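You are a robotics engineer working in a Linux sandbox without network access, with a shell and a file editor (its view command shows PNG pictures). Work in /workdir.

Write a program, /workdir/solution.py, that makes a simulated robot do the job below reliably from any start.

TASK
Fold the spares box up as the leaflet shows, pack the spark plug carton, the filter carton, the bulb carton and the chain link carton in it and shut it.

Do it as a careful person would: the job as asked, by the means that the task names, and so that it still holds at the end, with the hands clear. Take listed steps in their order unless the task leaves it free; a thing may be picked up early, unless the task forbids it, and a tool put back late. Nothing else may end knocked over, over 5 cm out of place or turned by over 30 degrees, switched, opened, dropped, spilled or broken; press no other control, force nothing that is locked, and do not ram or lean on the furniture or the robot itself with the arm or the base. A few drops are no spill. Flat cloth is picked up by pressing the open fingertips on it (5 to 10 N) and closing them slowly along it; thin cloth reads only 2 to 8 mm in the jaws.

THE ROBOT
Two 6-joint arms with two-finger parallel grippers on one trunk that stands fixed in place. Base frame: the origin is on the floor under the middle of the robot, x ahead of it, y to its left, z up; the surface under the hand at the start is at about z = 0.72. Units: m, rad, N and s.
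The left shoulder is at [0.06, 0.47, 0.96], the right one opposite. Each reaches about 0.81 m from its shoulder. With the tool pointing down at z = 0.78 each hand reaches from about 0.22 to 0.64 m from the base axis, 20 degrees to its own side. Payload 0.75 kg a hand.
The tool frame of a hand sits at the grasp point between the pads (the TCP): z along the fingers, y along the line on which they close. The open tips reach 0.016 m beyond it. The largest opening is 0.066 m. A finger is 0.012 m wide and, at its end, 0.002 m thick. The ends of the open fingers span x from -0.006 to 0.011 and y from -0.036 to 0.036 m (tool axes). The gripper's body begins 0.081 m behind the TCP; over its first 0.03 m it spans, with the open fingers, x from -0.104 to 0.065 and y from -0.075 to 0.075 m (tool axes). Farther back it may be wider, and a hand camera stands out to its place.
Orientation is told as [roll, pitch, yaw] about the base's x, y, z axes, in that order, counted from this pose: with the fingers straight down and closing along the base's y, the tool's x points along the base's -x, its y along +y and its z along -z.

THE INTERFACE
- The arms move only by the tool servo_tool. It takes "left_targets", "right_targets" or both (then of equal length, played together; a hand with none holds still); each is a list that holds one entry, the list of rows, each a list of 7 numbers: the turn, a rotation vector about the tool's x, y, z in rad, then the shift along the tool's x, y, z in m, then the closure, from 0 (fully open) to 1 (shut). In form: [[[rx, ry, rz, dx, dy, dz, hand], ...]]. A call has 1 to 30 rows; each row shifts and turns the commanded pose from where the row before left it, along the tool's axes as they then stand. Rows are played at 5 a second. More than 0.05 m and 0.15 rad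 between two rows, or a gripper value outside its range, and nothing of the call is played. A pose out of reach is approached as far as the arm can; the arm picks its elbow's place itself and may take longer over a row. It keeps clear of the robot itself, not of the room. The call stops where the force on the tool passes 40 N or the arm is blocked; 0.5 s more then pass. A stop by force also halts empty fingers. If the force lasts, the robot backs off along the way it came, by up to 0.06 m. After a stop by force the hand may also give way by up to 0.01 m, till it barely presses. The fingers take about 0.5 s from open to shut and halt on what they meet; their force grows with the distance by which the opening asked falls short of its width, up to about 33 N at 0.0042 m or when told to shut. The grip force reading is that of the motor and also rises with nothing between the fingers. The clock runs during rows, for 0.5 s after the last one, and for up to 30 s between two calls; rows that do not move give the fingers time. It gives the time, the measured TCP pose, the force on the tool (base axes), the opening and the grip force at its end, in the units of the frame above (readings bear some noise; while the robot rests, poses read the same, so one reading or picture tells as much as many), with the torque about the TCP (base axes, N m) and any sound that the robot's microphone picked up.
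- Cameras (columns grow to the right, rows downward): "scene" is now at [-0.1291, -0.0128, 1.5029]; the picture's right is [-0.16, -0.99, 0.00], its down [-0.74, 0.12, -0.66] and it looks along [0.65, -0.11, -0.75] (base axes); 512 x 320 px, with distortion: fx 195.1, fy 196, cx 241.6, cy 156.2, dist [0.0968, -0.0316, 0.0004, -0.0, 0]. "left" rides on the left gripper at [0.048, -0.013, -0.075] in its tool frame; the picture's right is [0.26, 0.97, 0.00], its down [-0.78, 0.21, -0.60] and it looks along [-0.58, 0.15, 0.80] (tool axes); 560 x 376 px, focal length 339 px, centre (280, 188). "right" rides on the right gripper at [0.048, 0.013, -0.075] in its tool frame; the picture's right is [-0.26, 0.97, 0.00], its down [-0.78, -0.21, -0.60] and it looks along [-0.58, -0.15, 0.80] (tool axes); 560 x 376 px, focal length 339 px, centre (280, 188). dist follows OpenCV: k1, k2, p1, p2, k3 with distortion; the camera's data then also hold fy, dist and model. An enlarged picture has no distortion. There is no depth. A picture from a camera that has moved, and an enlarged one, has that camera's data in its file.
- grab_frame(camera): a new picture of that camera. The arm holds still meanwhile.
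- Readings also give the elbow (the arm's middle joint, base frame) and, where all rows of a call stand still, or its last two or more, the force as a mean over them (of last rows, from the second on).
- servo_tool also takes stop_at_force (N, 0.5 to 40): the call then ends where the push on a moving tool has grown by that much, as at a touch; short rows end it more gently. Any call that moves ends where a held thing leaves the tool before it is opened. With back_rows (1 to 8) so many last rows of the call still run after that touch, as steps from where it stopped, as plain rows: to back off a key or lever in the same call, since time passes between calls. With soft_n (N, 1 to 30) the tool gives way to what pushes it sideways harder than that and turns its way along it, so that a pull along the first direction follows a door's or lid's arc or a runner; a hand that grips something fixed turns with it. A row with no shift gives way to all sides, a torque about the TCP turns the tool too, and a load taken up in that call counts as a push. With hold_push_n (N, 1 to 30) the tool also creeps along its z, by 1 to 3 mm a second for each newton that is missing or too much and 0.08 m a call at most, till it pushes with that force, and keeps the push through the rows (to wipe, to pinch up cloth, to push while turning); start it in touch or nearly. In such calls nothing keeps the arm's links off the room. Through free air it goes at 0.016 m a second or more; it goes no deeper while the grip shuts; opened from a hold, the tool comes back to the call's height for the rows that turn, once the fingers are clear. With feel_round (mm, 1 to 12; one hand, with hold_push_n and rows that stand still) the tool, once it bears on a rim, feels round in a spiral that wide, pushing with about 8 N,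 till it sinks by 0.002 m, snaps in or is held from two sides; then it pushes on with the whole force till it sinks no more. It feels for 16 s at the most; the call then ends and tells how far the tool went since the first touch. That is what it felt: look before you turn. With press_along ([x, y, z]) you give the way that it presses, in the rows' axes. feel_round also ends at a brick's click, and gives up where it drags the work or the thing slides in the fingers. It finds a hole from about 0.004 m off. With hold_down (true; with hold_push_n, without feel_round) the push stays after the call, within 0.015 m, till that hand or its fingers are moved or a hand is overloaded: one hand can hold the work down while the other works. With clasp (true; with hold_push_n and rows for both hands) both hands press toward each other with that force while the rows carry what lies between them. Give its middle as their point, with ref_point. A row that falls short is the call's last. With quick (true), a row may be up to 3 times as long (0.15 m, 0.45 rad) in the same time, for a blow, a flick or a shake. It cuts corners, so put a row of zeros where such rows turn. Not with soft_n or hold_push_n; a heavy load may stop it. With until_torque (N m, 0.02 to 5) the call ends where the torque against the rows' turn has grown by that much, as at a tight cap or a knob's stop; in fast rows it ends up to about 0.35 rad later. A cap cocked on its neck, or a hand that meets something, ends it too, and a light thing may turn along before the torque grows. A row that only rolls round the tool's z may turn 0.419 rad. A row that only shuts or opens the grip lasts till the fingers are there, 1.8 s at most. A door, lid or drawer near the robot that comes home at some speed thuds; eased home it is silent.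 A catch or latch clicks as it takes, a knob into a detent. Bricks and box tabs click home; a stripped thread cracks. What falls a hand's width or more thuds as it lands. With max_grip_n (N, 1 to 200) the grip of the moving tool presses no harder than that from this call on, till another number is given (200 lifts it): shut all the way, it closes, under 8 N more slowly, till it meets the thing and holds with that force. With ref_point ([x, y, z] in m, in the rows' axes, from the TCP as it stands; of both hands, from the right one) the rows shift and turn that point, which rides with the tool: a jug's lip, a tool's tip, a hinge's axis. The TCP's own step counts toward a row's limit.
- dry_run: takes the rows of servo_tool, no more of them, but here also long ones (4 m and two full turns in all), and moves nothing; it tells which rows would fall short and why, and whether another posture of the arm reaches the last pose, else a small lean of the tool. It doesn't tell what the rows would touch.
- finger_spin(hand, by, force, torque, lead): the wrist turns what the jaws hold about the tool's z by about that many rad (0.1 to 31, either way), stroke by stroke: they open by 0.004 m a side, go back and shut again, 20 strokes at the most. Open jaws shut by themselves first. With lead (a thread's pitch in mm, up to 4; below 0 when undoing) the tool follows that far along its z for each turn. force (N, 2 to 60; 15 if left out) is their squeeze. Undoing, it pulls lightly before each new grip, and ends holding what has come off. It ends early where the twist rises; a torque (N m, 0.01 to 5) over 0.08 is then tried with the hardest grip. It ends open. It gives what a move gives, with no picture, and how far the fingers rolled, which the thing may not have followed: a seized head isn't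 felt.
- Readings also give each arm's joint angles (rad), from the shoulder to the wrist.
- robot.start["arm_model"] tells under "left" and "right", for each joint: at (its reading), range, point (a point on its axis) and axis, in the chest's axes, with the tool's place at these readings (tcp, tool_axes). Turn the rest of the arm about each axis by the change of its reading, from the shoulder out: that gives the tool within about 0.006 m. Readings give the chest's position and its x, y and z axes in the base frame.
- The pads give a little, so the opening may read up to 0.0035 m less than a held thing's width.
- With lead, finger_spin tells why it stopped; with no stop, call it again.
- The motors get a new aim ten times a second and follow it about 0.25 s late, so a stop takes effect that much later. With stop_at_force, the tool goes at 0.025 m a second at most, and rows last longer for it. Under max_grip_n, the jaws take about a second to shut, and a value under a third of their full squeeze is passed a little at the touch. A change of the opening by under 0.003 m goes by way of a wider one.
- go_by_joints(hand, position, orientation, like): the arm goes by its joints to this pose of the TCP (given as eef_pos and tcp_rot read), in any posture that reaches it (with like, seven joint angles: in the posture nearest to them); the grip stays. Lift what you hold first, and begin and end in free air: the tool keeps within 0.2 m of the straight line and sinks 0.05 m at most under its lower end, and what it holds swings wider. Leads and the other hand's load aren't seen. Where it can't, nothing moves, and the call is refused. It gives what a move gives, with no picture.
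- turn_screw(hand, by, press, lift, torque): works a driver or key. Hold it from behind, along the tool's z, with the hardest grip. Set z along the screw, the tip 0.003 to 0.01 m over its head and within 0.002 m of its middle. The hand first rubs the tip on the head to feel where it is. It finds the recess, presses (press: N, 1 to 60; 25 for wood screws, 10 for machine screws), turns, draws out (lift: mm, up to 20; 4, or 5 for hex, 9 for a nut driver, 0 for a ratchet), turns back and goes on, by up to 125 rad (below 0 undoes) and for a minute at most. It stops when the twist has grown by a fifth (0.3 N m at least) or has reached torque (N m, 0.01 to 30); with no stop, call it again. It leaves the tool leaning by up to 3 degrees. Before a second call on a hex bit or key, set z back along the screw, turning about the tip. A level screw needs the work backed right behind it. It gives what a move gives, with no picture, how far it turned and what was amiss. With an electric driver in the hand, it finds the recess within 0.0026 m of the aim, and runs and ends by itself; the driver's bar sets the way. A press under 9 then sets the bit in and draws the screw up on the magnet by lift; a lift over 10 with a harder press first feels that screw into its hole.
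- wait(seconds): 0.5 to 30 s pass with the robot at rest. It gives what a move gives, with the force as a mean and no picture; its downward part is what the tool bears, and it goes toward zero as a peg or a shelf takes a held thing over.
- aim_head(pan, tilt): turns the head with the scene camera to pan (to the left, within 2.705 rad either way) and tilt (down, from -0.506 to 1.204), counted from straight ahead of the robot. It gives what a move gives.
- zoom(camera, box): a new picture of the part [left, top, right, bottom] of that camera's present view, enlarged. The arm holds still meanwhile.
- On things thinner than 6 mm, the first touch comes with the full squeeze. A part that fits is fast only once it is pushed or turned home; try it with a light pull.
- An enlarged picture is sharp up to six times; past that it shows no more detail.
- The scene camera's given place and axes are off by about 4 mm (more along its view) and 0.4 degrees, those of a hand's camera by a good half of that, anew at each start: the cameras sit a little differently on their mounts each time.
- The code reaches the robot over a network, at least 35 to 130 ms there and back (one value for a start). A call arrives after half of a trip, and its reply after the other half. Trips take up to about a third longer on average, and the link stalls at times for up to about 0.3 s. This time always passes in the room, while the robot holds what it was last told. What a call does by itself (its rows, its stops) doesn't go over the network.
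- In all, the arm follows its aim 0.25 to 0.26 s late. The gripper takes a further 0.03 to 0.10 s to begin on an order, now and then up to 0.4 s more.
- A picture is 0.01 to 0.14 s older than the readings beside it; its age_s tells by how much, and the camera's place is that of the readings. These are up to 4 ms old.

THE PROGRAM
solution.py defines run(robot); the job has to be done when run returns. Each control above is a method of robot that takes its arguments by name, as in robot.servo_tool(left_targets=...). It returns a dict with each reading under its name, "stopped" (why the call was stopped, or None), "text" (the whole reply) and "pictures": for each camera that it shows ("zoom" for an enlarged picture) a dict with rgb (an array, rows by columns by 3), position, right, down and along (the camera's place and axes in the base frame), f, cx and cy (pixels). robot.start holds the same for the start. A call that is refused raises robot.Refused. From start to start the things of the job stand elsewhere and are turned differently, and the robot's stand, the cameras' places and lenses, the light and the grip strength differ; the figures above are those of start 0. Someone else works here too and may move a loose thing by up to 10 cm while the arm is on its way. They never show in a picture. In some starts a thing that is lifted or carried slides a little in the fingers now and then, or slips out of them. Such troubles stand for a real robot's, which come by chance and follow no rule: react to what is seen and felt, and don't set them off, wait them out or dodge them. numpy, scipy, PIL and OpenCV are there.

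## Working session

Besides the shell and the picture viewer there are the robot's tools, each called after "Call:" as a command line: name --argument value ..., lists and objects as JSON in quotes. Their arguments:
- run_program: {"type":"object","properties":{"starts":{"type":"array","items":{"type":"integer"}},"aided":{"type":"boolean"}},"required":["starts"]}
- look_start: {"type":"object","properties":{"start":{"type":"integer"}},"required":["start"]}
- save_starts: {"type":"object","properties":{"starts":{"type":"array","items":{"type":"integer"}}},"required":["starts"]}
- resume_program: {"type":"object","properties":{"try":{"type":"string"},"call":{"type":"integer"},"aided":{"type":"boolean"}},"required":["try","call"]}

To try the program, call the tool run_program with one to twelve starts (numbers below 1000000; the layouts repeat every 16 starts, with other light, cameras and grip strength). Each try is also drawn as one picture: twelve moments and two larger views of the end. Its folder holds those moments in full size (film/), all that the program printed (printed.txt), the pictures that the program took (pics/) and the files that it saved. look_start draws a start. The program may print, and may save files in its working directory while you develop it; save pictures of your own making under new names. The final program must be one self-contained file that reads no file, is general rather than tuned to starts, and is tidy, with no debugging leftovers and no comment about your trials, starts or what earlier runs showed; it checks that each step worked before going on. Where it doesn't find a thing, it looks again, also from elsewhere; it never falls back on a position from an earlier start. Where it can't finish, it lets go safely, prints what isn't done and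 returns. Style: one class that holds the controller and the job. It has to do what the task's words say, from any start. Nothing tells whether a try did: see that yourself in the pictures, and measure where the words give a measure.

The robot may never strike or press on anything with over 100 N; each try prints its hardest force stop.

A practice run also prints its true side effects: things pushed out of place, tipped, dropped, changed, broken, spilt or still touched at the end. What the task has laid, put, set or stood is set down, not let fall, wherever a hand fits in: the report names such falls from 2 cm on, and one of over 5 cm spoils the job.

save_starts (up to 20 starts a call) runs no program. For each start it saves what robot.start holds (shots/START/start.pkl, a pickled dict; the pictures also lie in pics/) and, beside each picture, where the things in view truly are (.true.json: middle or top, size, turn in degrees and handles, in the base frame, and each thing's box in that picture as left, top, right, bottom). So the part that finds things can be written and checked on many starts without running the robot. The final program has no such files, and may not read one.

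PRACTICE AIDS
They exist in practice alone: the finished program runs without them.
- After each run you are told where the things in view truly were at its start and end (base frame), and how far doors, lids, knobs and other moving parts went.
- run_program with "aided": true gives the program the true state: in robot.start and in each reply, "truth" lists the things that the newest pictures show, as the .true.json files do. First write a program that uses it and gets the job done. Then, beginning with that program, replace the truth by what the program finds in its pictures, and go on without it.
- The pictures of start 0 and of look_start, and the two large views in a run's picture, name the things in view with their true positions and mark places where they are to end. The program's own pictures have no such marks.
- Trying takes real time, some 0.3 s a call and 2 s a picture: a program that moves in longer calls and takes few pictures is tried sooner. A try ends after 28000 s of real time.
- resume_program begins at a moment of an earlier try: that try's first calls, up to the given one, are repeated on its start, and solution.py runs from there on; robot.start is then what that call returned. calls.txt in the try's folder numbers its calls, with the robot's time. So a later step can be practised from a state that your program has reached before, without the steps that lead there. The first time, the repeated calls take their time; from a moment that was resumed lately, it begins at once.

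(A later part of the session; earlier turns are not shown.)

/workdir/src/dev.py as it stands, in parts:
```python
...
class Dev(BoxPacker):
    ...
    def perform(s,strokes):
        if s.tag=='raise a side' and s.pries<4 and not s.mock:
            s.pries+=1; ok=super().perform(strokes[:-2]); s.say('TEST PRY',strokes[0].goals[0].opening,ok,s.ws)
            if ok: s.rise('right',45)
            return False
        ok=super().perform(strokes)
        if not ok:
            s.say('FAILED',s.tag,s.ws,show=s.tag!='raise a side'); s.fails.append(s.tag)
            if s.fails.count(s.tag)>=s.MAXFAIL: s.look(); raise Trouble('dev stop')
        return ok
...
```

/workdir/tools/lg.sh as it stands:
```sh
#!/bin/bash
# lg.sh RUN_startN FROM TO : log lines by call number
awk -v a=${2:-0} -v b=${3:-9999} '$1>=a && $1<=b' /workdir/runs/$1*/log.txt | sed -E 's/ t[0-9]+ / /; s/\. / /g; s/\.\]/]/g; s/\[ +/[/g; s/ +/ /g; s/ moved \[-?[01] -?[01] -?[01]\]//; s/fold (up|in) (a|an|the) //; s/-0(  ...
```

Call:
run_program --starts '[35,37,39,40,41,42,44,46]' --aided true

```text
start 35: the program ran to its end; ended at 1630 s after 577 calls; force stops 1, the hardest at 41 N; side effects: none; picture: runs/061_start35/film.png
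truly, at the start (base frame, m): spares box middle [0.29, -0.215, 0.721], turned 115.0 degrees; spark plug carton middle [0.428, 0.02, 0.731], turned 77.0 degrees; spares box inside top [0.288, -0.215, 0.723], turned 115.0 degrees; filter carton middle [0.569, 0.17, 0.731], turned 24.0 degrees; bulb carton middle [0.472, 0.201, 0.73], turned -152.0 degrees; chain link carton middle [0.348, 0.043, 0.729], turned -70.0 degrees; box leaflet middle [0.676, 0.053, 0.853], turned -135.0 degrees; spares box right front ear middle [0.331, -0.073, 0.721], turned to -0.0 degrees (shut 90.0, open 0.0); spares box front wall middle [0.376, -0.174, 0.721], turned to -0.0 degrees (shut 90.0, open 0.0); spares box wall top middle [0.401, -0.162, 0.721], turned to -0.0 degrees (shut 90.0, open 0.0); spares box right side middle [0.243, -0.114, 0.721], turned to 0.0 degrees (shut 90.0, open 0.0); spares box inner wall middle [0.426, -0.151, 0.721], turned to 0.0 degrees (shut 90.0, open 0.0); spares box back wall middle [0.203, -0.255, 0.721], turned to -0.0 degrees (shut 90.0, open 0.0); spares box left front ear middle [0.425, -0.273, 0.721], turned to -0.0 degrees (shut 90.0, open 0.0); spares box left side middle [0.337, -0.315, 0.721], turned to 0.0 degrees (shut 90.0, open 0.0); spares box left back ear middle [0.251, -0.355, 0.721], turned to 0.0 degrees (shut 90.0, open 0.0)
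truly, at the end (base frame, m): spares box middle [0.317, -0.084, 0.721], turned -170.0 degrees; spark plug carton middle [0.271, -0.096, 0.734], turned 99.0 degrees; spares box inside top [0.317, -0.085, 0.723], turned -170.0 degrees; filter carton middle [0.569, 0.17, 0.731], turned 24.0 degrees; bulb carton middle [0.43, 0.124, 0.73], turned -155.0 degrees; chain link carton middle [0.31, -0.061, 0.732], turned -80.0 degrees; spares box lid flap middle [0.353, -0.292, 0.85], turned to 65.3 degrees (shut 90.0, open 0.0); spares box right lid wing middle [0.264, -0.249, 0.807], turned to 95.0 degrees (shut 90.0, open 0.0); spares box lid middle [0.345, -0.244, 0.791], turned to -0.3 degrees (shut 90.0, open 0.0); spares box left lid wing middle [0.42, -0.223, 0.807], turned to 101.9 degrees (shut 90.0, open 0.0)
truly, parts that move: spares box right front ear turns from 90 (shut) to 0 (open) degrees: -0 at the start, -1.7 to 144.1 on the way, 89.6 at the end; spares box front wall turns from 90 (shut) to 0 (open) degrees: -0 at the start, -0 to 93.2 on the way, 89.5 at the end; spares box wall top turns from 90 (shut) to 0 (open) degrees: -0 at the start, -0 to 95.7 on the way, 80.9 at the end; spares box right side turns from 90 (shut) to 0 (open) degrees: 0 at the start, 0 to 137.2 on the way, 88.9 at the end; spares box inner wall turns from 90 (shut) to 0 (open) degrees: 0 at the start, 0 to 110.2 on the way, 98.1 at the end; spares box back wall turns from 90 (shut) to 0 (open) degrees: -0 at the start, -1.5 to 83.3 on the way, 37.3 at the end; spares box left front ear turns from 90 (shut) to 0 (open) degrees: -0 at the start, -1.4 to 143 on the way, 89.6 at the end; spares box left side turns from 90 (shut) to 0 (open) degrees: 0 at the start, 0 to 136.8 on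 the way, 89 at the end
37 t80 cal True [-1.9  3.   0.9] 0.36 0.49
249 t722 FAILED fold in a wing []
307 t933 folded, clicks 2
Not done: packing the cartons, shutting the box (dev stop).

start 37: the program ran to its end; ended at 1651 s after 616 calls; force stops 0; side effects: none; picture: runs/061_start37/film.png
truly, at the start (base frame, m): spares box middle [0.322, -0.216, 0.721], turned 113.0 degrees; spark plug carton middle [0.456, -0.023, 0.731], turned 132.0 degrees; spares box inside top [0.32, -0.216, 0.723], turned 113.0 degrees; filter carton middle [0.522, 0.071, 0.731], turned -119.0 degrees; bulb carton middle [0.657, 0.146, 0.73], turned -105.0 degrees; chain link carton middle [0.553, -0.005, 0.729], turned -45.0 degrees; spares box front wall middle [0.41, -0.178, 0.721], turned to -0.0 degrees (shut 90.0, open 0.0); spares box left side middle [0.365, -0.317, 0.721], turned to -0.0 degrees (shut 90.0, open 0.0); spares box wall top middle [0.435, -0.167, 0.721], turned to -0.0 degrees (shut 90.0, open 0.0); spares box left front ear middle [0.454, -0.279, 0.721], turned to -0.0 degrees (shut 90.0, open 0.0); spares box back wall middle [0.233, -0.253, 0.721], turned to -0.0 degrees (shut 90.0, open 0.0); spares box inner wall middle [0.46, -0.157, 0.721], turned to -0.0 degrees (shut 90.0, open 0.0); spares box right side middle [0.278, -0.114, 0.721], turned to -0.0 degrees (shut 90.0, open 0.0); spares box right front ear middle [0.368, -0.076, 0.721], turned to -0.0 degrees (shut 90.0, open 0.0); spares box left back ear middle [0.277, -0.354, 0.721], turned to 0.0 degrees (shut 90.0, open 0.0); box leaflet middle [0.746, -0.018, 0.853], turned -135.0 degrees
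truly, at the end (base frame, m): spares box middle [0.387, -0.126, 0.721], turned 175.0 degrees; spark plug carton middle [0.329, -0.116, 0.734], turned 80.0 degrees; spares box inside top [0.387, -0.128, 0.723], turned 175.0 degrees; filter carton middle [0.436, -0.121, 0.734], turned -94.0 degrees; bulb carton middle [0.379, -0.158, 0.733], turned 173.0 degrees; chain link carton middle [0.385, -0.099, 0.732], turned -94.0 degrees; spares box lid flap middle [0.382, -0.188, 0.893], turned to 72.3 degrees (shut 90.0, open 0.0); spares box lid middle [0.379, -0.217, 0.824], turned to 49.0 degrees (shut 90.0, open 0.0); spares box right lid wing middle [0.297, -0.192, 0.824], turned to 83.7 degrees (shut 90.0, open 0.0); spares box left lid wing middle [0.463, -0.206, 0.824], turned to 89.4 degrees (shut 90.0, open 0.0)
truly, parts that move: spares box front wall turns from 90 (shut) to 0 (open) degrees: -0 at the start, -0.4 to 93.3 on the way, 89.5 at the end; spares box left side turns from 90 (shut) to 0 (open) degrees: -0 at the start, -0 to 136.3 on the way, 88.8 at the end; spares box wall top turns from 90 (shut) to 0 (open) degrees: -0 at the start, -0 to 86.8 on the way, 80.5 at the end; spares box left front ear turns from 90 (shut) to 0 (open) degrees: -0 at the start, -1.1 to 141.8 on the way, 89.6 at the end; spares box back wall turns from 90 (shut) to 0 (open) degrees: -0 at the start, -1.1 to 90.5 on the way, 50.1 at the end; spares box inner wall turns from 90 (shut) to 0 (open) degrees: -0 at the start, -0 to 110.6 on the way, 98.6 at the end; spares box right side turns from 90 (shut) to 0 (open) degrees: -0 at the start, -0 to 137.3 on the way, 88.7 at the end; spares box right front ear turns from 90 (shut) to 0 (open) degrees: -0 at the start, -1.6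 to 141.6 on the way, 89.7 at the end
35 t75 cal True [-2.3 -0.7 -0.3] 0.40 1.10
246 t730 FAILED raise a wing [0.0]
305 t940 FAILED fold up the tuck [0.0]
315 t964 FAILED fold up the tuck [3.4, 0.0]
348 t1071 folded, clicks 2
500 t1424 FAILED shut the lid [65.5]
527 t1473 FAILED shut the lid [65.7]
554 t1524 FAILED shut the lid [65.7]
581 t1574 FAILED shut the lid [65.7]
608 t1625 FAILED shut the lid [65.5]
Not done: shutting the box (the lid does not stay shut).

start 39: the program ran to its end; ended at 177 s after 87 calls; force stops 0; side effects: none; picture: runs/061_start39/film.png
truly, at the start (base frame, m): spares box middle [0.363, -0.183, 0.721], turned 166.0 degrees; spark plug carton middle [0.53, 0.109, 0.731], turned -149.0 degrees; spares box inside top [0.363, -0.184, 0.723], turned 166.0 degrees; filter carton middle [0.582, 0.08, 0.731], turned 47.0 degrees; bulb carton middle [0.396, 0.074, 0.73], turned 158.0 degrees; chain link carton middle [0.566, 0.208, 0.729], turned 38.0 degrees; spares box back wall middle [0.341, -0.276, 0.721], turned to -0.0 degrees (shut 90.0, open 0.0); spares box left side middle [0.471, -0.209, 0.721], turned to 0.0 degrees (shut 90.0, open 0.0); spares box left back ear middle [0.448, -0.301, 0.721], turned to 0.0 degrees (shut 90.0, open 0.0); spares box front wall middle [0.385, -0.09, 0.721], turned to -0.0 degrees (shut 90.0, open 0.0); spares box left front ear middle [0.493, -0.114, 0.721], turned to -0.0 degrees (shut 90.0, open 0.0); spares box lid middle [0.319, -0.364, 0.721], turned to -0.0 degrees (shut 90.0, open 0.0); spares box right side middle [0.255, -0.157, 0.721], turned to 0.0 degrees (shut 90.0, open 0.0); spares box right back ear middle [0.233, -0.249, 0.721], turned to 0.0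 degrees (shut 90.0, open 0.0); spares box left lid wing middle [0.416, -0.39, 0.721], turned to 0.0 degrees (shut 90.0, open 0.0); spares box wall top middle [0.392, -0.063, 0.721], turned to -0.0 degrees (shut 90.0, open 0.0)
truly, at the end (base frame, m): spares box middle [0.317, -0.17, 0.721], turned 164.0 degrees; spark plug carton middle [0.53, 0.109, 0.731], turned -149.0 degrees; spares box inside top [0.316, -0.171, 0.723], turned 164.0 degrees; filter carton middle [0.582, 0.08, 0.731], turned 47.0 degrees; bulb carton middle [0.396, 0.074, 0.73], turned 158.0 degrees; chain link carton middle [0.566, 0.208, 0.729], turned 38.0 degrees; spares box lid flap middle [0.243, -0.432, 0.721], turned to 0.0 degrees (shut 90.0, open 0.0); spares box left lid wing middle [0.362, -0.379, 0.722], turned to 0.1 degrees (shut 90.0, open 0.0); spares box lid middle [0.267, -0.349, 0.722], turned to -0.0 degrees (shut 90.0, open 0.0); spares box left back ear middle [0.398, -0.291, 0.722], turned to 0.2 degrees (shut 90.0, open 0.0); spares box right lid wing middle [0.169, -0.325, 0.722], turned to 0.0 degrees (shut 90.0, open 0.0); spares box back wall middle [0.291, -0.262, 0.722], turned to 0.0 degrees (shut 90.0, open 0.0)
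truly, parts that move: spares box back wall turns from 90 (shut) to 0 (open) degrees: -0 at the start, -0 to 0.1 on the way, 0 at the end; spares box left side turns from 90 (shut) to 0 (open) degrees: 0 at the start, 0 to 0.4 on the way, 0.3 at the end; spares box left back ear turns from 90 (shut) to 0 (open) degrees: 0 at the start, -0.1 to 0.6 on the way, 0.2 at the end; spares box front wall turns from 90 (shut) to 0 (open) degrees: -0 at the start, -0 to 0.1 on the way, 0 at the end; spares box left front ear turns from 90 (shut) to 0 (open) degrees: -0 at the start, -0 to -0 on the way, 0 at the end; spares box lid turns from 90 (shut) to 0 (open) degrees: -0 at the start, -0.1 to -0 on the way, -0 at the end; spares box right side turns from 90 (shut) to 0 (open) degrees: 0 at the start, 0 to 0 on the way, 0 at the end; spares box right back ear turns from 90 (shut) to 0 (open) degrees: 0 at the start, 0 to 0.3 on the way, 0.3 at the end
39 t92 cal True [ 0.7 -2.8 -0.2] 0.32 0.45
Not done: folding the box, packing the cartons, shutting the box (there is no room to raise a side).

start 40: the program ran to its end; ended at 1485 s after 500 calls; force stops 1, the hardest at 40 N; side effects: none; picture: runs/061_start40/film.png
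truly, at the start (base frame, m): spares box middle [0.368, -0.262, 0.721], turned 147.0 degrees; spark plug carton middle [0.537, 0.105, 0.731], turned 174.0 degrees; spares box inside top [0.367, -0.263, 0.723], turned 147.0 degrees; filter carton middle [0.611, 0.165, 0.731], turned -70.0 degrees; bulb carton middle [0.465, 0.058, 0.73], turned -25.0 degrees; chain link carton middle [0.577, 0.236, 0.729], turned 66.0 degrees; spares box front wall middle [0.42, -0.182, 0.721], turned to -0.0 degrees (shut 90.0, open 0.0); spares box wall top middle [0.435, -0.159, 0.721], turned to -0.0 degrees (shut 90.0, open 0.0); spares box right front ear middle [0.329, -0.12, 0.721], turned to -0.0 degrees (shut 90.0, open 0.0); spares box inner wall middle [0.45, -0.137, 0.721], turned to 0.0 degrees (shut 90.0, open 0.0); spares box right side middle [0.275, -0.201, 0.721], turned to 0.0 degrees (shut 90.0, open 0.0); spares box left front ear middle [0.514, -0.241, 0.721], turned to -0.0 degrees (shut 90.0, open 0.0); spares box left side middle [0.46, -0.323, 0.721], turned to 0.0 degrees (shut 90.0, open 0.0); spares box back wall middle [0.315, -0.342, 0.721], turned to -0.0 degrees (shut 90.0, open 0.0); spares box right back ear middle [0.223, -0.281, 0.721], turned to 0.0 degrees (shut 90.0, open 0.0); spares box left back ear middle [0.407, -0.402, 0.721], turned to 0.0 degrees (shut 90.0, open 0.0)
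truly, at the end (base frame, m): spares box middle [0.342, -0.054, 0.721], turned -176.0 degrees; spark plug carton middle [0.294, -0.066, 0.734], turned 95.0 degrees; filter carton middle [0.383, -0.052, 0.734], turned -85.0 degrees; bulb carton middle [0.343, -0.091, 0.733], turned -86.0 degrees; chain link carton middle [0.335, -0.033, 0.732], turned -85.0 degrees
truly, parts that move: spares box front wall turns from 90 (shut) to 0 (open) degrees: -0 at the start, -0.1 to 93.1 on the way, 89.5 at the end; spares box wall top turns from 90 (shut) to 0 (open) degrees: -0 at the start, -0 to 93.8 on the way, 79.5 at the end; spares box right front ear turns from 90 (shut) to 0 (open) degrees: -0 at the start, -1.6 to 145.4 on the way, 89.6 at the end; spares box inner wall turns from 90 (shut) to 0 (open) degrees: 0 at the start, 0 to 110 on the way, 99.5 at the end; spares box right side turns from 90 (shut) to 0 (open) degrees: 0 at the start, 0 to 137.2 on the way, 89.1 at the end; spares box left front ear turns from 90 (shut) to 0 (open) degrees: -0 at the start, -1.6 to 145.2 on the way, 89.6 at the end; spares box left side turns from 90 (shut) to 0 (open) degrees: 0 at the start, 0 to 137 on the way, 89.1 at the end; spares box back wall turns from 90 (shut) to 0 (open) degrees: -0 at the start, -0.6 to 90.5 on the way, 88.4 at the end
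37 t86 cal True [ 0.8 -0.7 -0.5] 0.28 0.35
295 t842 FAILED fold in a wing []
362 t1103 folded, clicks 2
The box is folded, packed and shut.

start 41: the program ran to its end; ended at 1488 s after 561 calls; force stops 0; side effects: none; picture: runs/061_start41/film.png
truly, at the start (base frame, m): spares box middle [0.398, -0.249, 0.721], turned 130.0 degrees; spark plug carton middle [0.655, 0.255, 0.731], turned 82.0 degrees; spares box inside top [0.397, -0.25, 0.723], turned 130.0 degrees; filter carton middle [0.399, 0.018, 0.731], turned 152.0 degrees; bulb carton middle [0.585, 0.215, 0.73], turned 141.0 degrees; chain link carton middle [0.505, 0.034, 0.729], turned -133.0 degrees; spares box right side middle [0.327, -0.164, 0.721], turned to 0.0 degrees (shut 90.0, open 0.0); spares box right back ear middle [0.254, -0.226, 0.721], turned to 0.0 degrees (shut 90.0, open 0.0); spares box right front ear middle [0.401, -0.101, 0.721], turned to -0.0 degrees (shut 90.0, open 0.0); spares box back wall middle [0.325, -0.31, 0.721], turned to -0.0 degrees (shut 90.0, open 0.0); spares box front wall middle [0.471, -0.187, 0.721], turned to -0.0 degrees (shut 90.0, open 0.0); spares box wall top middle [0.492, -0.169, 0.721], turned to -0.0 degrees (shut 90.0, open 0.0); spares box inner wall middle [0.513, -0.151, 0.721], turned to 0.0 degrees (shut 90.0, open 0.0); spares box lid middle [0.256, -0.369, 0.721], turned to -0.0 degrees (shut 90.0, open 0.0); spares box left side middle [0.47, -0.333, 0.721], turned to 0.0 degrees (shut 90.0, open 0.0); spares box left back ear middle [0.397, -0.394, 0.721], turned to 0.0 degrees (shut 90.0, open 0.0)
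truly, at the end (base frame, m): spares box middle [0.352, -0.089, 0.721], turned -179.0 degrees; spark plug carton middle [0.292, -0.082, 0.734], turned 88.0 degrees; spares box inside top [0.352, -0.091, 0.723], turned -179.0 degrees; filter carton middle [0.399, -0.079, 0.734], turned -92.0 degrees; bulb carton middle [0.347, -0.121, 0.733], turned 90.0 degrees; chain link carton middle [0.345, -0.067, 0.732], turned -179.0 degrees
truly, parts that move: spares box right side turns from 90 (shut) to 0 (open) degrees: 0 at the start, 0 to 137.2 on the way, 88.8 at the end; spares box right back ear turns from 90 (shut) to 0 (open) degrees: 0 at the start, -4 to 139 on the way, 86 at the end; spares box right front ear turns from 90 (shut) to 0 (open) degrees: -0 at the start, -2.8 to 147 on the way, 89.6 at the end; spares box back wall turns from 90 (shut) to 0 (open) degrees: -0 at the start, -1.2 to 90.5 on the way, 50.2 at the end; spares box front wall turns from 90 (shut) to 0 (open) degrees: -0 at the start, -0 to 94.3 on the way, 89.4 at the end; spares box wall top turns from 90 (shut) to 0 (open) degrees: -0 at the start, -0 to 88.4 on the way, 83.1 at the end; spares box inner wall turns from 90 (shut) to 0 (open) degrees: 0 at the start, -0.1 to 110.8 on the way, 96 at the end; spares box lid turns from 90 (shut) to 0 (open) degrees: -0 at the start, -1.6 to 84.9 on the way, 49.8 at the end
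34 t72 cal True [-1.8  3.8  0.8] 0.34 0.88
307 t939 folded, clicks 2
444 t1262 FAILED shut the lid [65.0]
471 t1308 FAILED shut the lid [65.0]
498 t1359 FAILED shut the lid [64.7]
525 t1410 FAILED shut the lid [65.0]
552 t1460 FAILED shut the lid [65.0]
Not done: shutting the box (the lid does not stay shut).

start 42: the program ran to its end; ended at 1341 s after 461 calls; force stops 0; side effects: none; picture: runs/061_start42/film.png
truly, at the start (base frame, m): spares box middle [0.308, -0.108, 0.721], turned 153.0 degrees; spark plug carton middle [0.428, 0.105, 0.731], turned 58.0 degrees; spares box inside top [0.308, -0.109, 0.723], turned 153.0 degrees; filter carton middle [0.488, 0.177, 0.731], turned 163.0 degrees; bulb carton middle [0.56, 0.135, 0.73], turned -32.0 degrees; chain link carton middle [0.53, 0.264, 0.729], turned -117.0 degrees; spares box front wall middle [0.352, -0.023, 0.721], turned to -0.0 degrees (shut 90.0, open 0.0); spares box left side middle [0.407, -0.158, 0.721], turned to 0.0 degrees (shut 90.0, open 0.0); spares box wall top middle [0.365, 0.002, 0.721], turned to -0.0 degrees (shut 90.0, open 0.0); spares box left front ear middle [0.451, -0.072, 0.721], turned to -0.0 degrees (shut 90.0, open 0.0); spares box inner wall middle [0.377, 0.026, 0.721], turned to 0.0 degrees (shut 90.0, open 0.0); spares box right front ear middle [0.254, 0.029, 0.721], turned to -0.0 degrees (shut 90.0, open 0.0); spares box back wall middle [0.265, -0.193, 0.721], turned to -0.0 degrees (shut 90.0, open 0.0); spares box right side middle [0.21, -0.057, 0.721], turned to 0.0 degrees (shut 90.0, open 0.0); spares box left back ear middle [0.363, -0.243, 0.721], turned to 0.0 degrees (shut 90.0, open 0.0); spares box lid middle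 [0.223, -0.274, 0.721], turned to -0.0 degrees (shut 90.0, open 0.0)
truly, at the end (base frame, m): spares box middle [0.353, -0.054, 0.721], turned -179.0 degrees; chain link carton middle [0.353, -0.03, 0.732], turned 91.0 degrees
truly, parts that move: spares box front wall turns from 90 (shut) to 0 (open) degrees: -0 at the start, -0 to 92.9 on the way, 89.6 at the end; spares box left side turns from 90 (shut) to 0 (open) degrees: 0 at the start, 0 to 137.4 on the way, 89.2 at the end; spares box wall top turns from 90 (shut) to 0 (open) degrees: -0 at the start, -0 to 85.3 on the way, 77 at the end; spares box left front ear turns from 90 (shut) to 0 (open) degrees: -0 at the start, -1.6 to 144 on the way, 89.6 at the end; spares box inner wall turns from 90 (shut) to 0 (open) degrees: 0 at the start, 0 to 110.4 on the way, 101.9 at the end; spares box right front ear turns from 90 (shut) to 0 (open) degrees: -0 at the start, -1.3 to 141.3 on the way, 89.6 at the end; spares box back wall turns from 90 (shut) to 0 (open) degrees: -0 at the start, -1.2 to 90.6 on the way, 87.2 at the end; spares box right side turns from 90 (shut) to 0 (open) degrees: 0 at the start, 0 to 136.8 on the way, 89.6 at the end
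36 t88 cal True [-0.5 -2.5 -0.2] 0.31 0.81
310 t949 folded, clicks 2
The box is folded, packed and shut.

start 44: the program ran to its end; ended at 1496 s after 543 calls; force stops 2, the hardest at 40 N; side effects: none; picture: runs/061_start44/film.png
truly, at the start (base frame, m): spares box middle [0.289, -0.202, 0.721], turned 122.0 degrees; spark plug carton middle [0.615, 0.136, 0.731], turned 79.0 degrees; spares box inside top [0.287, -0.203, 0.723], turned 122.0 degrees; filter carton middle [0.384, 0.013, 0.731], turned -62.0 degrees; bulb carton middle [0.453, 0.095, 0.73], turned 11.0 degrees; chain link carton middle [0.545, 0.085, 0.729], turned 80.0 degrees; spares box front wall middle [0.37, -0.151, 0.721], turned to -0.0 degrees (shut 90.0, open 0.0); spares box wall top middle [0.393, -0.137, 0.721], turned to -0.0 degrees (shut 90.0, open 0.0); spares box left front ear middle [0.43, -0.244, 0.721], turned to -0.0 degrees (shut 90.0, open 0.0); spares box inner wall middle [0.416, -0.123, 0.721], turned to -0.0 degrees (shut 90.0, open 0.0); spares box left side middle [0.348, -0.296, 0.721], turned to 0.0 degrees (shut 90.0, open 0.0); spares box right front ear middle [0.313, -0.057, 0.721], turned to -0.0 degrees (shut 90.0, open 0.0); spares box right side middle [0.23, -0.108, 0.721], turned to 0.0 degrees (shut 90.0, open 0.0); spares box back wall middle [0.208, -0.253, 0.721], turned to -0.0 degrees (shut 90.0, open 0.0); spares box left back ear middle [0.267, -0.346, 0.721], turned to 0.0 degrees (shut 90.0, open 0.0); box leaflet middle [0.676, -0.018, 0.853], turned -135.0 degrees
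truly, at the end (base frame, m): spares box middle [0.353, -0.079, 0.721], turned 179.0 degrees; spark plug carton middle [0.3, -0.083, 0.734], turned 86.0 degrees
truly, parts that move: spares box front wall turns from 90 (shut) to 0 (open) degrees: -0 at the start, -0.1 to 94.2 on the way, 89.5 at the end; spares box wall top turns from 90 (shut) to 0 (open) degrees: -0 at the start, -0 to 90.8 on the way, 80.3 at the end; spares box left front ear turns from 90 (shut) to 0 (open) degrees: -0 at the start, -1.4 to 142.4 on the way, 89.6 at the end; spares box inner wall turns from 90 (shut) to 0 (open) degrees: -0 at the start, -0 to 108.7 on the way, 98.7 at the end; spares box left side turns from 90 (shut) to 0 (open) degrees: 0 at the start, -0.1 to 136.8 on the way, 89.6 at the end; spares box right front ear turns from 90 (shut) to 0 (open) degrees: -0 at the start, -2 to 143.4 on the way, 89.6 at the end; spares box right side turns from 90 (shut) to 0 (open) degrees: 0 at the start, 0 to 137.4 on the way, 89.4 at the end; spares box back wall turns from 90 (shut) to 0 (open) degrees: -0 at the start, -1.2 to 90.5 on the way, 87.3 at the end
37 t83 cal True [-3.3 -2.9 -0.9] 0.39 0.46
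46 t104 FAILED move [65.9]
371 t1083 folded, clicks 2
501 t1381 FAILED shut the lid [65.9, 54.1, 32.0, 34.6, 60.2]
The box is folded, packed and shut.

start 46: the program ran to its end; ended at 1407 s after 481 calls; force stops 0; side effects: none; picture: runs/061_start46/film.png
truly, at the start (base frame, m): spares box middle [0.36, -0.146, 0.721], turned 157.0 degrees; spark plug carton middle [0.498, 0.109, 0.731], turned 107.0 degrees; spares box inside top [0.359, -0.147, 0.723], turned 157.0 degrees; filter carton middle [0.634, 0.281, 0.731], turned -87.0 degrees; bulb carton middle [0.584, 0.138, 0.73], turned 163.0 degrees; chain link carton middle [0.641, 0.173, 0.729], turned 169.0 degrees; spares box right front ear middle [0.296, -0.013, 0.721], turned to -0.0 degrees (shut 90.0, open 0.0); spares box right side middle [0.258, -0.103, 0.721], turned to 0.0 degrees (shut 90.0, open 0.0); spares box front wall middle [0.397, -0.057, 0.721], turned to -0.0 degrees (shut 90.0, open 0.0); spares box wall top middle [0.407, -0.032, 0.721], turned to -0.0 degrees (shut 90.0, open 0.0); spares box inner wall middle [0.418, -0.007, 0.721], turned to 0.0 degrees (shut 90.0, open 0.0); spares box right back ear middle [0.221, -0.191, 0.721], turned to 0.0 degrees (shut 90.0, open 0.0); spares box back wall middle [0.323, -0.234, 0.721], turned to -0.0 degrees (shut 90.0, open 0.0); spares box left front ear middle [0.499, -0.099, 0.721], turned to -0.0 degrees (shut 90.0, open 0.0); spares box left side middle [0.462, -0.188, 0.721], turned to 0.0 degrees (shut 90.0, open 0.0); spares box right lid wing middle [0.195, -0.282, 0.721], turned to 0.0 degrees (shut 90.0, open 0.0)
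truly, at the end (base frame, m): spares box middle [0.354, -0.04, 0.721], turned -175.0 degrees; spark plug carton middle [0.304, -0.053, 0.734], turned 96.0 degrees; spares box inside top [0.354, -0.041, 0.723], turned -175.0 degrees; filter carton middle [0.395, -0.034, 0.734], turned -85.0 degrees; bulb carton middle [0.352, -0.072, 0.733], turned 95.0 degrees; chain link carton middle [0.707, 0.218, 0.729], turned 160.0 degrees; spares box lid flap middle [0.374, -0.25, 0.852], turned to 61.3 degrees (shut 90.0, open 0.0); spares box right lid wing middle [0.289, -0.2, 0.808], turned to 95.4 degrees (shut 90.0, open 0.0); spares box wall top middle [0.348, 0.028, 0.77], turned to 83.1 degrees (shut 90.0, open 0.0)
truly, parts that move: spares box right front ear turns from 90 (shut) to 0 (open) degrees: -0 at the start, -1.4 to 148.7 on the way, 89.6 at the end; spares box right side turns from 90 (shut) to 0 (open) degrees: 0 at the start, 0 to 137.1 on the way, 89 at the end; spares box front wall turns from 90 (shut) to 0 (open) degrees: -0 at the start, -0 to 95.5 on the way, 89.4 at the end; spares box wall top turns from 90 (shut) to 0 (open) degrees: -0 at the start, -0.1 to 91.6 on the way, 83.1 at the end; spares box inner wall turns from 90 (shut) to 0 (open) degrees: 0 at the start, -0.2 to 110.9 on the way, 95.9 at the end; spares box right back ear turns from 90 (shut) to 0 (open) degrees: 0 at the start, -4 to 147 on the way, 86.6 at the end; spares box back wall turns from 90 (shut) to 0 (open) degrees: -0 at the start, -1.2 to 84.7 on the way, 38.1 at the end; spares box left front ear turns from 90 (shut) to 0 (open) degrees: -0 at the start, -1.7 to 141.6 on the way, 89.6 at the end
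38 t92 cal True [ 4.4 -1.1  0.5] 0.45 0.82
337 t1001 folded, clicks 2
Not done: packing the cartons, shutting the box (dev stop).
```

```bash
cd /workdir; for s in 35 37 39 40 41 42 44 46; do echo "== $s: $(tools/lg.sh 061_start$s 0 9999 200 | grep -E 'TEST PRY|FAILED raise a side|^[0-9]+ raise a side.* s[+-]2' | sed -E 's/^[0-9]+ //; s/TEST PRY //; s/raise a side//; s/\] \[.*/]/' | tr '\n' ';')"; done; for s in 35 37 40 41 42 44 46; do echo == $s; tools/lg.sh 061_start$s 0 9999 170 | grep -E "^[0-9]+ (FAILED )?(wing|tuck|press|raise a wing \[0)|SOUND|STOP.*force|FAILED raise a wing" | cut -c1-110; done
```

```text
== 35: 44 True [41.6];45.5 True [41.6];43 False [37.2];48 True [41.8]; [41.6]; [41.6];
== 37: 44 True [41.4];45.5 True [41.4];43 True [41.4];48 False [34.9]; [41.4]; [41.4];
== 39: 44 False [34.2];45.5 True [40.7];43 True [41.4];48 True [41.4];
== 40: 44 False [35.3];45.5 False [34.0];43 True [41.6];48 False [34.2];FAILED  [34.4]; [41.6]; [41.6];
== 41: 44 True [41.6];45.5 True [41.1];43 True [41.6];48 True [41.3]; [41.6]; [41.3];
== 42: 44 True [41.4];45.5 True [41.4];43 True [41.4];48 True [41.4]; [41.4]; [41.4];
== 44: 44 True [41.3];45.5 True [41.3];43 True [41.3];48 False [34.2];FAILED  [36.5];FAILED  [39.0];FAILED  [36.5];FAILED  [34.2]; [41.3]; [41.3];
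== 46: 44 True [41.4];45.5 False [34.0];43 True [41.4];48 True [40.9]; [41.4];FAILED  [33.8]; [41.4];
== 35
208 SOUND ['heard: click, click']
247 STOP row 5 (right hand): the force on the tool passed 
249 FAILED wing []
253 wing [] [537 -291 101] moved [1 -1 -2] w-98 | q614 [0 2 0] 
275 wing [] [535 -279 102] moved [-1 3 1] w+95 | q646 [1 3 0] bac-5 lid7
296 tuck [4.8, 2.1] [315 -82 191] moved [4 2 -1] tuc65 | q911 [-1 0 0] 
== 37
215 SOUND ['heard: click, click']
219 press the tabs home [] [373 -400 -33] moved [-2 0 0] rim84 inn95 | q650 [0 1 0] 
246 FAILED raise a wing [0.0]
249 raise a wing [0.0] [574 -324 105] moved [7 9 -6] | q621 [-2 -1 0] 
268 wing [] [575 -322 103] moved [2 0 -1] w-95 | q601 [-2 0 0] 
288 wing [] [572 -309 104] moved [-2 8 0] w+91 | q597 [-1 0 1] 
305 FAILED tuck [0.0]
308 tuck [0.0] [325 -100 222] moved [-5 5 1] | q602 [1 -1 0] 
315 FAILED tuck [3.4, 0.0]
319 tuck [3.4, 0.0] [293 -68 222] moved [-33 33 0] | q521 [2 -1 0] 
338 tuck [1.9, 1.9] [321 -95 222] moved [-2 3 0] tuc71 | q640 [2 -1 -1] w+6
== 40
256 SOUND ['heard: click, click']
293 STOP row 6 (right hand): the force on the tool passed 
295 FAILED wing []
300 wing [] [550 -322 99] moved [12 2 -10] | q635 [-2 0 1] 
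311 wing [] [549 -319 99] moved [1 3 -1] w-95 | q685 [-1 0 1] 
332 wing [] [550 -308 102] moved [3 4 1] w+95 | q647 [-1 0 0] 
352 tuck [6.7, 2.1] [344 -67 182] moved [-1 3 -2] tuc66 | q956 [1 -1 1] 
== 41
214 SOUND ['heard: click, click']
218 press the tabs home [] [362 -322 -32] moved [-3 -1 1] rim88 inn91 | q686 [1 1 -1] be-10
257 wing [] [523 -206 112] moved [0 2 0] w-95 | q651 [-1 1 -1] inn-6
278 wing [] [520 -194 114] moved [0 4 2] inn100 w+95 | q693 [-1 1 -1] inn-6
296 tuck [2.1, 2.1] [333 -100 185] moved [6 2 0] tuc66 | q923 [0 0 -1] inn-6 lid8
== 42
216 SOUND ['heard: click, click']
261 wing [] [531 -239 108] moved [4 -2 0] w-95 | q662 [-2 1 0] 
282 wing [] [532 -237 109] w+95 | q685 [-1 0 0] 
300 tuck [1.9, 1.9] [351 -70 181] moved [4 1 -1] tuc67 | q938 [-1 1 -1] tuc-6
== 44
44 STOP row 17 (right hand): the force on the tool passed
125 STOP row 2 (right hand): the force on the tool passed 
279 SOUND ['heard: click, click']
321 wing [] [550 -371 102] moved [6 2 0] w-95 | q659 [-2 -2 0] 
341 wing [] [555 -363 103] moved [6 6 0] w+95 | q642 [-3 -2 1] 
361 tuck [1.9, 1.9] [312 -100 211] moved [-3 4 0] tuc67 | q747 [2 0 0] 
== 46
244 SOUND ['heard: click, click']
249 press the tabs home [] [380 -336 -33] moved [-2 -1 1] rim88 inn92 | q674 [0 2 -1] 
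289 wing [] [525 -224 111] moved [1 2 0] w-95 | q653 [0 0 0] 
308 wing [] [523 -212 113] moved [0 7 2] w+95 | q652 [-1 0 0] 
326 tuck [4.4, 3.9] [359 -42 185] moved [1 3 0] inn100 tuc62 | q893 [0 0 -1] 
```

```bash
cd /workdir && for s in 37 41; do echo == $s; tools/lg.sh 061_start$s 0 9999 170 | grep -E "peek|shut" | grep -vE "peek \[[-0-9. ]+\] *$" | head -18| cut -c1-130; done; for s in 40 42 44; do echo == $s; tools/lg.sh 061_start$s 0 9999 170 | grep -E "peek|shut" | grep -vE "peek \[[-0-9. ]+\] *$" | sed -E 's/ be[+-][0-9]+//g' | cut -c1-130; done
```

```text
== 37
453 peek [2.2 -0.2] tuc71
455 peek [2.2 -0.2] tuc71
457 peek [1.3 -1.3] bac90 lid11 be+90 be-90
459 peek [-0.5 -4.4] bac90 lid53 be+90 be-90
462 peek [2.4 -15.2] bac90 lid51 tuc72 be+90 be-90
464 peek [0.2 -13.4] bac89 lid60 tuc125 be+90 be-90
466 peek [0.1 -12.4] bac90 lid77 tuc126 be+90 be-90
468 peek [1.5 -17.3] bac90 lid83 tuc52 be+90 be-90
470 peek [0.5 -16.4] lid84 tuc51
472 peek [0.5 -16.4] lid64 tuc72
477 shut the lid [65.9, 54.0, 30.2, 35.9, 59.6, 59.6] [367 -96 179] moved [4 23 3] bac50 lid49 tuc73 | q702 [1 0 0] tuc-7
486 peek [1.2 0 ] lid49 w-95
488 peek [1.2 -3 ] bac58 lid63 be+88 be-88 w-95
490 peek [-20.6 -13.4] bac66 lid60 be+111 be-112 w-94
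492 peek [-1.8 -3.1] bac52
496 peek [-0.9 4.9] lid49 tuc73 w+87
498 peek [-0.9 4.9] lid49 tuc73 w+87
500 peek [-0.9 4.9] lid49 tuc73 w+87
== 41
397 peek [0.3 -0.1] rim84 inn95
399 peek [0.3 -0.1] rim84 inn95
401 peek [0.9 -7.1] rim84 inn95 bac90 lid6 be+90 be-90
403 peek [-0.1 -8.1] rim84 inn95 bac90 lid52 be+90 be-90
406 peek [-0.5 -15.1] rim84 bac90 lid48 tuc68 be+90 be-90
408 peek [-1.3 -11 ] rim84 inn95 bac89 lid59 tuc116 be+90 be-90
410 peek [-1.3 -11 ] rim84 inn95 bac90 lid78 tuc115 be+90 be-90
412 peek [-0.5 -14.1] rim84 inn95 bac90 lid84 tuc44 be+90 be-90
414 peek [-0.5 -14.1] rim84 inn95 lid85 tuc41
416 peek [-0.5 -14.1] rim84 inn95 lid65
421 shut the lid [65.5, 53.8, 29.9, 33.5, 59.8, 59.5] [331 -83 186] moved [3 17 3] bac50 lid50 | q580 [0 1 0] 
428 peek [0.3 1.3] rim84 inn95 be-86
430 peek [0.3 1.3] rim84 inn95
432 peek [-0.2 -4.7] rim84 inn95 bac57 lid64 be+87 be-87
434 peek [-17.1 -13.1] rim84 inn95 bac68 lid60 be+121 w+94 be-121
436 peek [-3.5 -7.4] rim84 inn95 be-87
438 peek [-3.7 0.6] rim84 inn95 be-86
440 peek [-3.7 0.6] rim84 inn95 w+94
== 40
475 peek [1.1 -2.5] bac90 lid6
477 peek [-1 -4.4] bac90 lid51
480 peek [-0.4 -11.4] bac90 lid50
482 peek [-1.1 -5.4] bac89 lid62 tuc111
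484 peek [-1.1 -5.4] bac90 lid77 tuc111
486 peek [0.4 -15.5] bac88 lid90 tuc90
488 peek [0.4 -15.5] lid91 tuc89
490 peek [0.4 -15.5] lid91 tuc89
495 shut the lid [65.7, 53.8, 31.9, 35.7, 59.8, 59.6] [343 -55 183] moved [-1 15 0] bac88 lid91 tuc89 | q790 [1 -1 1] tuc-18 be+-6
== 42
432 peek [0.2 0.8] rim77
434 peek [0.2 0.8] rim77
436 peek [0.3 -1.2] rim77 bac90 lid6
438 peek [-0.7 -3.2] rim77 bac90 lid50
441 peek [0.3 -10.2] rim77 bac90 lid50 tuc72
443 peek [-1.7 -6.2] rim77 bac89 lid62 tuc117
445 peek [-1.7 -6.2] rim77 bac90 lid78 tuc118
447 peek [0.3 -15.2] rim77 bac90 lid89 tuc91
449 peek [0.3 -15.2] rim77 lid90 tuc90
451 peek [0.3 -15.2] rim77 lid90 tuc89
456 shut the lid [65.7, 54.0, 31.9, 34.7, 59.6, 59.6] [353 -57 181] moved [0 15 1] bac87 lid90 tuc89 | q786 [-1 1 0] tuc-19 be+-11
== 44
476 peek [1.8 0 ]
478 peek [1.8 0 ] w-95
480 peek [1 -3] bac90 lid9 w-95
482 peek [0.3 -6.1] bac90 lid55
485 peek [0.8 -12.1] bac90 lid52 w-95
487 peek [-1.4 -10.3] bac88 lid62 tuc120 w-95
489 peek [-1.4 -10.3] bac90 lid77 tuc124
491 peek [1.1 -16.1] bac86 lid78 tuc89
493 peek [1.3 -19.1] bac81 lid60 tuc71 w-95
495 peek [1.3 -19.1] bac81 lid60 tuc71 w-95
497 peek [1.3 -19.1] bac81 lid60 tuc71 w-95
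499 peek [1.4 -20.1] bac81 lid60 tuc71 w-95
501 peek [1.7 -23 ] bac51 lid42 tuc71 w-95
501 FAILED shut the lid [65.9, 54.1, 32.0, 34.6, 60.2]
507 shut the lid [65.9, 54.1, 32.0, 34.6, 60.2] [347 -99 177] moved [0 23 2] bac51 lid42 tuc71 | q695 [2 0 0] 
516 peek [1.9 -0.1] w-95
518 peek [1.9 -0.1] bac64 lid59 w-95
520 peek [0.1 -5.2] bac90 lid56
523 peek [-0.7 -9.2] bac88 lid56 w-95
525 peek [-2.6 -11.3] bac84 lid67 tuc116 w-95
527 peek [-2.6 -10.3] bac86 lid81 tuc114
529 peek [-0.3 -17.2] bac89 lid91 tuc89
531 peek [-0.3 -17.2] lid92 tuc88 w-95
533 peek [-0.3 -17.2] lid92 tuc87 w-95
538 shut the lid [65.9, 54.1, 29.4, 38.4, 60.5, 60.5] [350 -82 178] moved [1 17 1] bac87 lid92 tuc87 | q779 [1 -1 0] tuc-17 w+-14 
```

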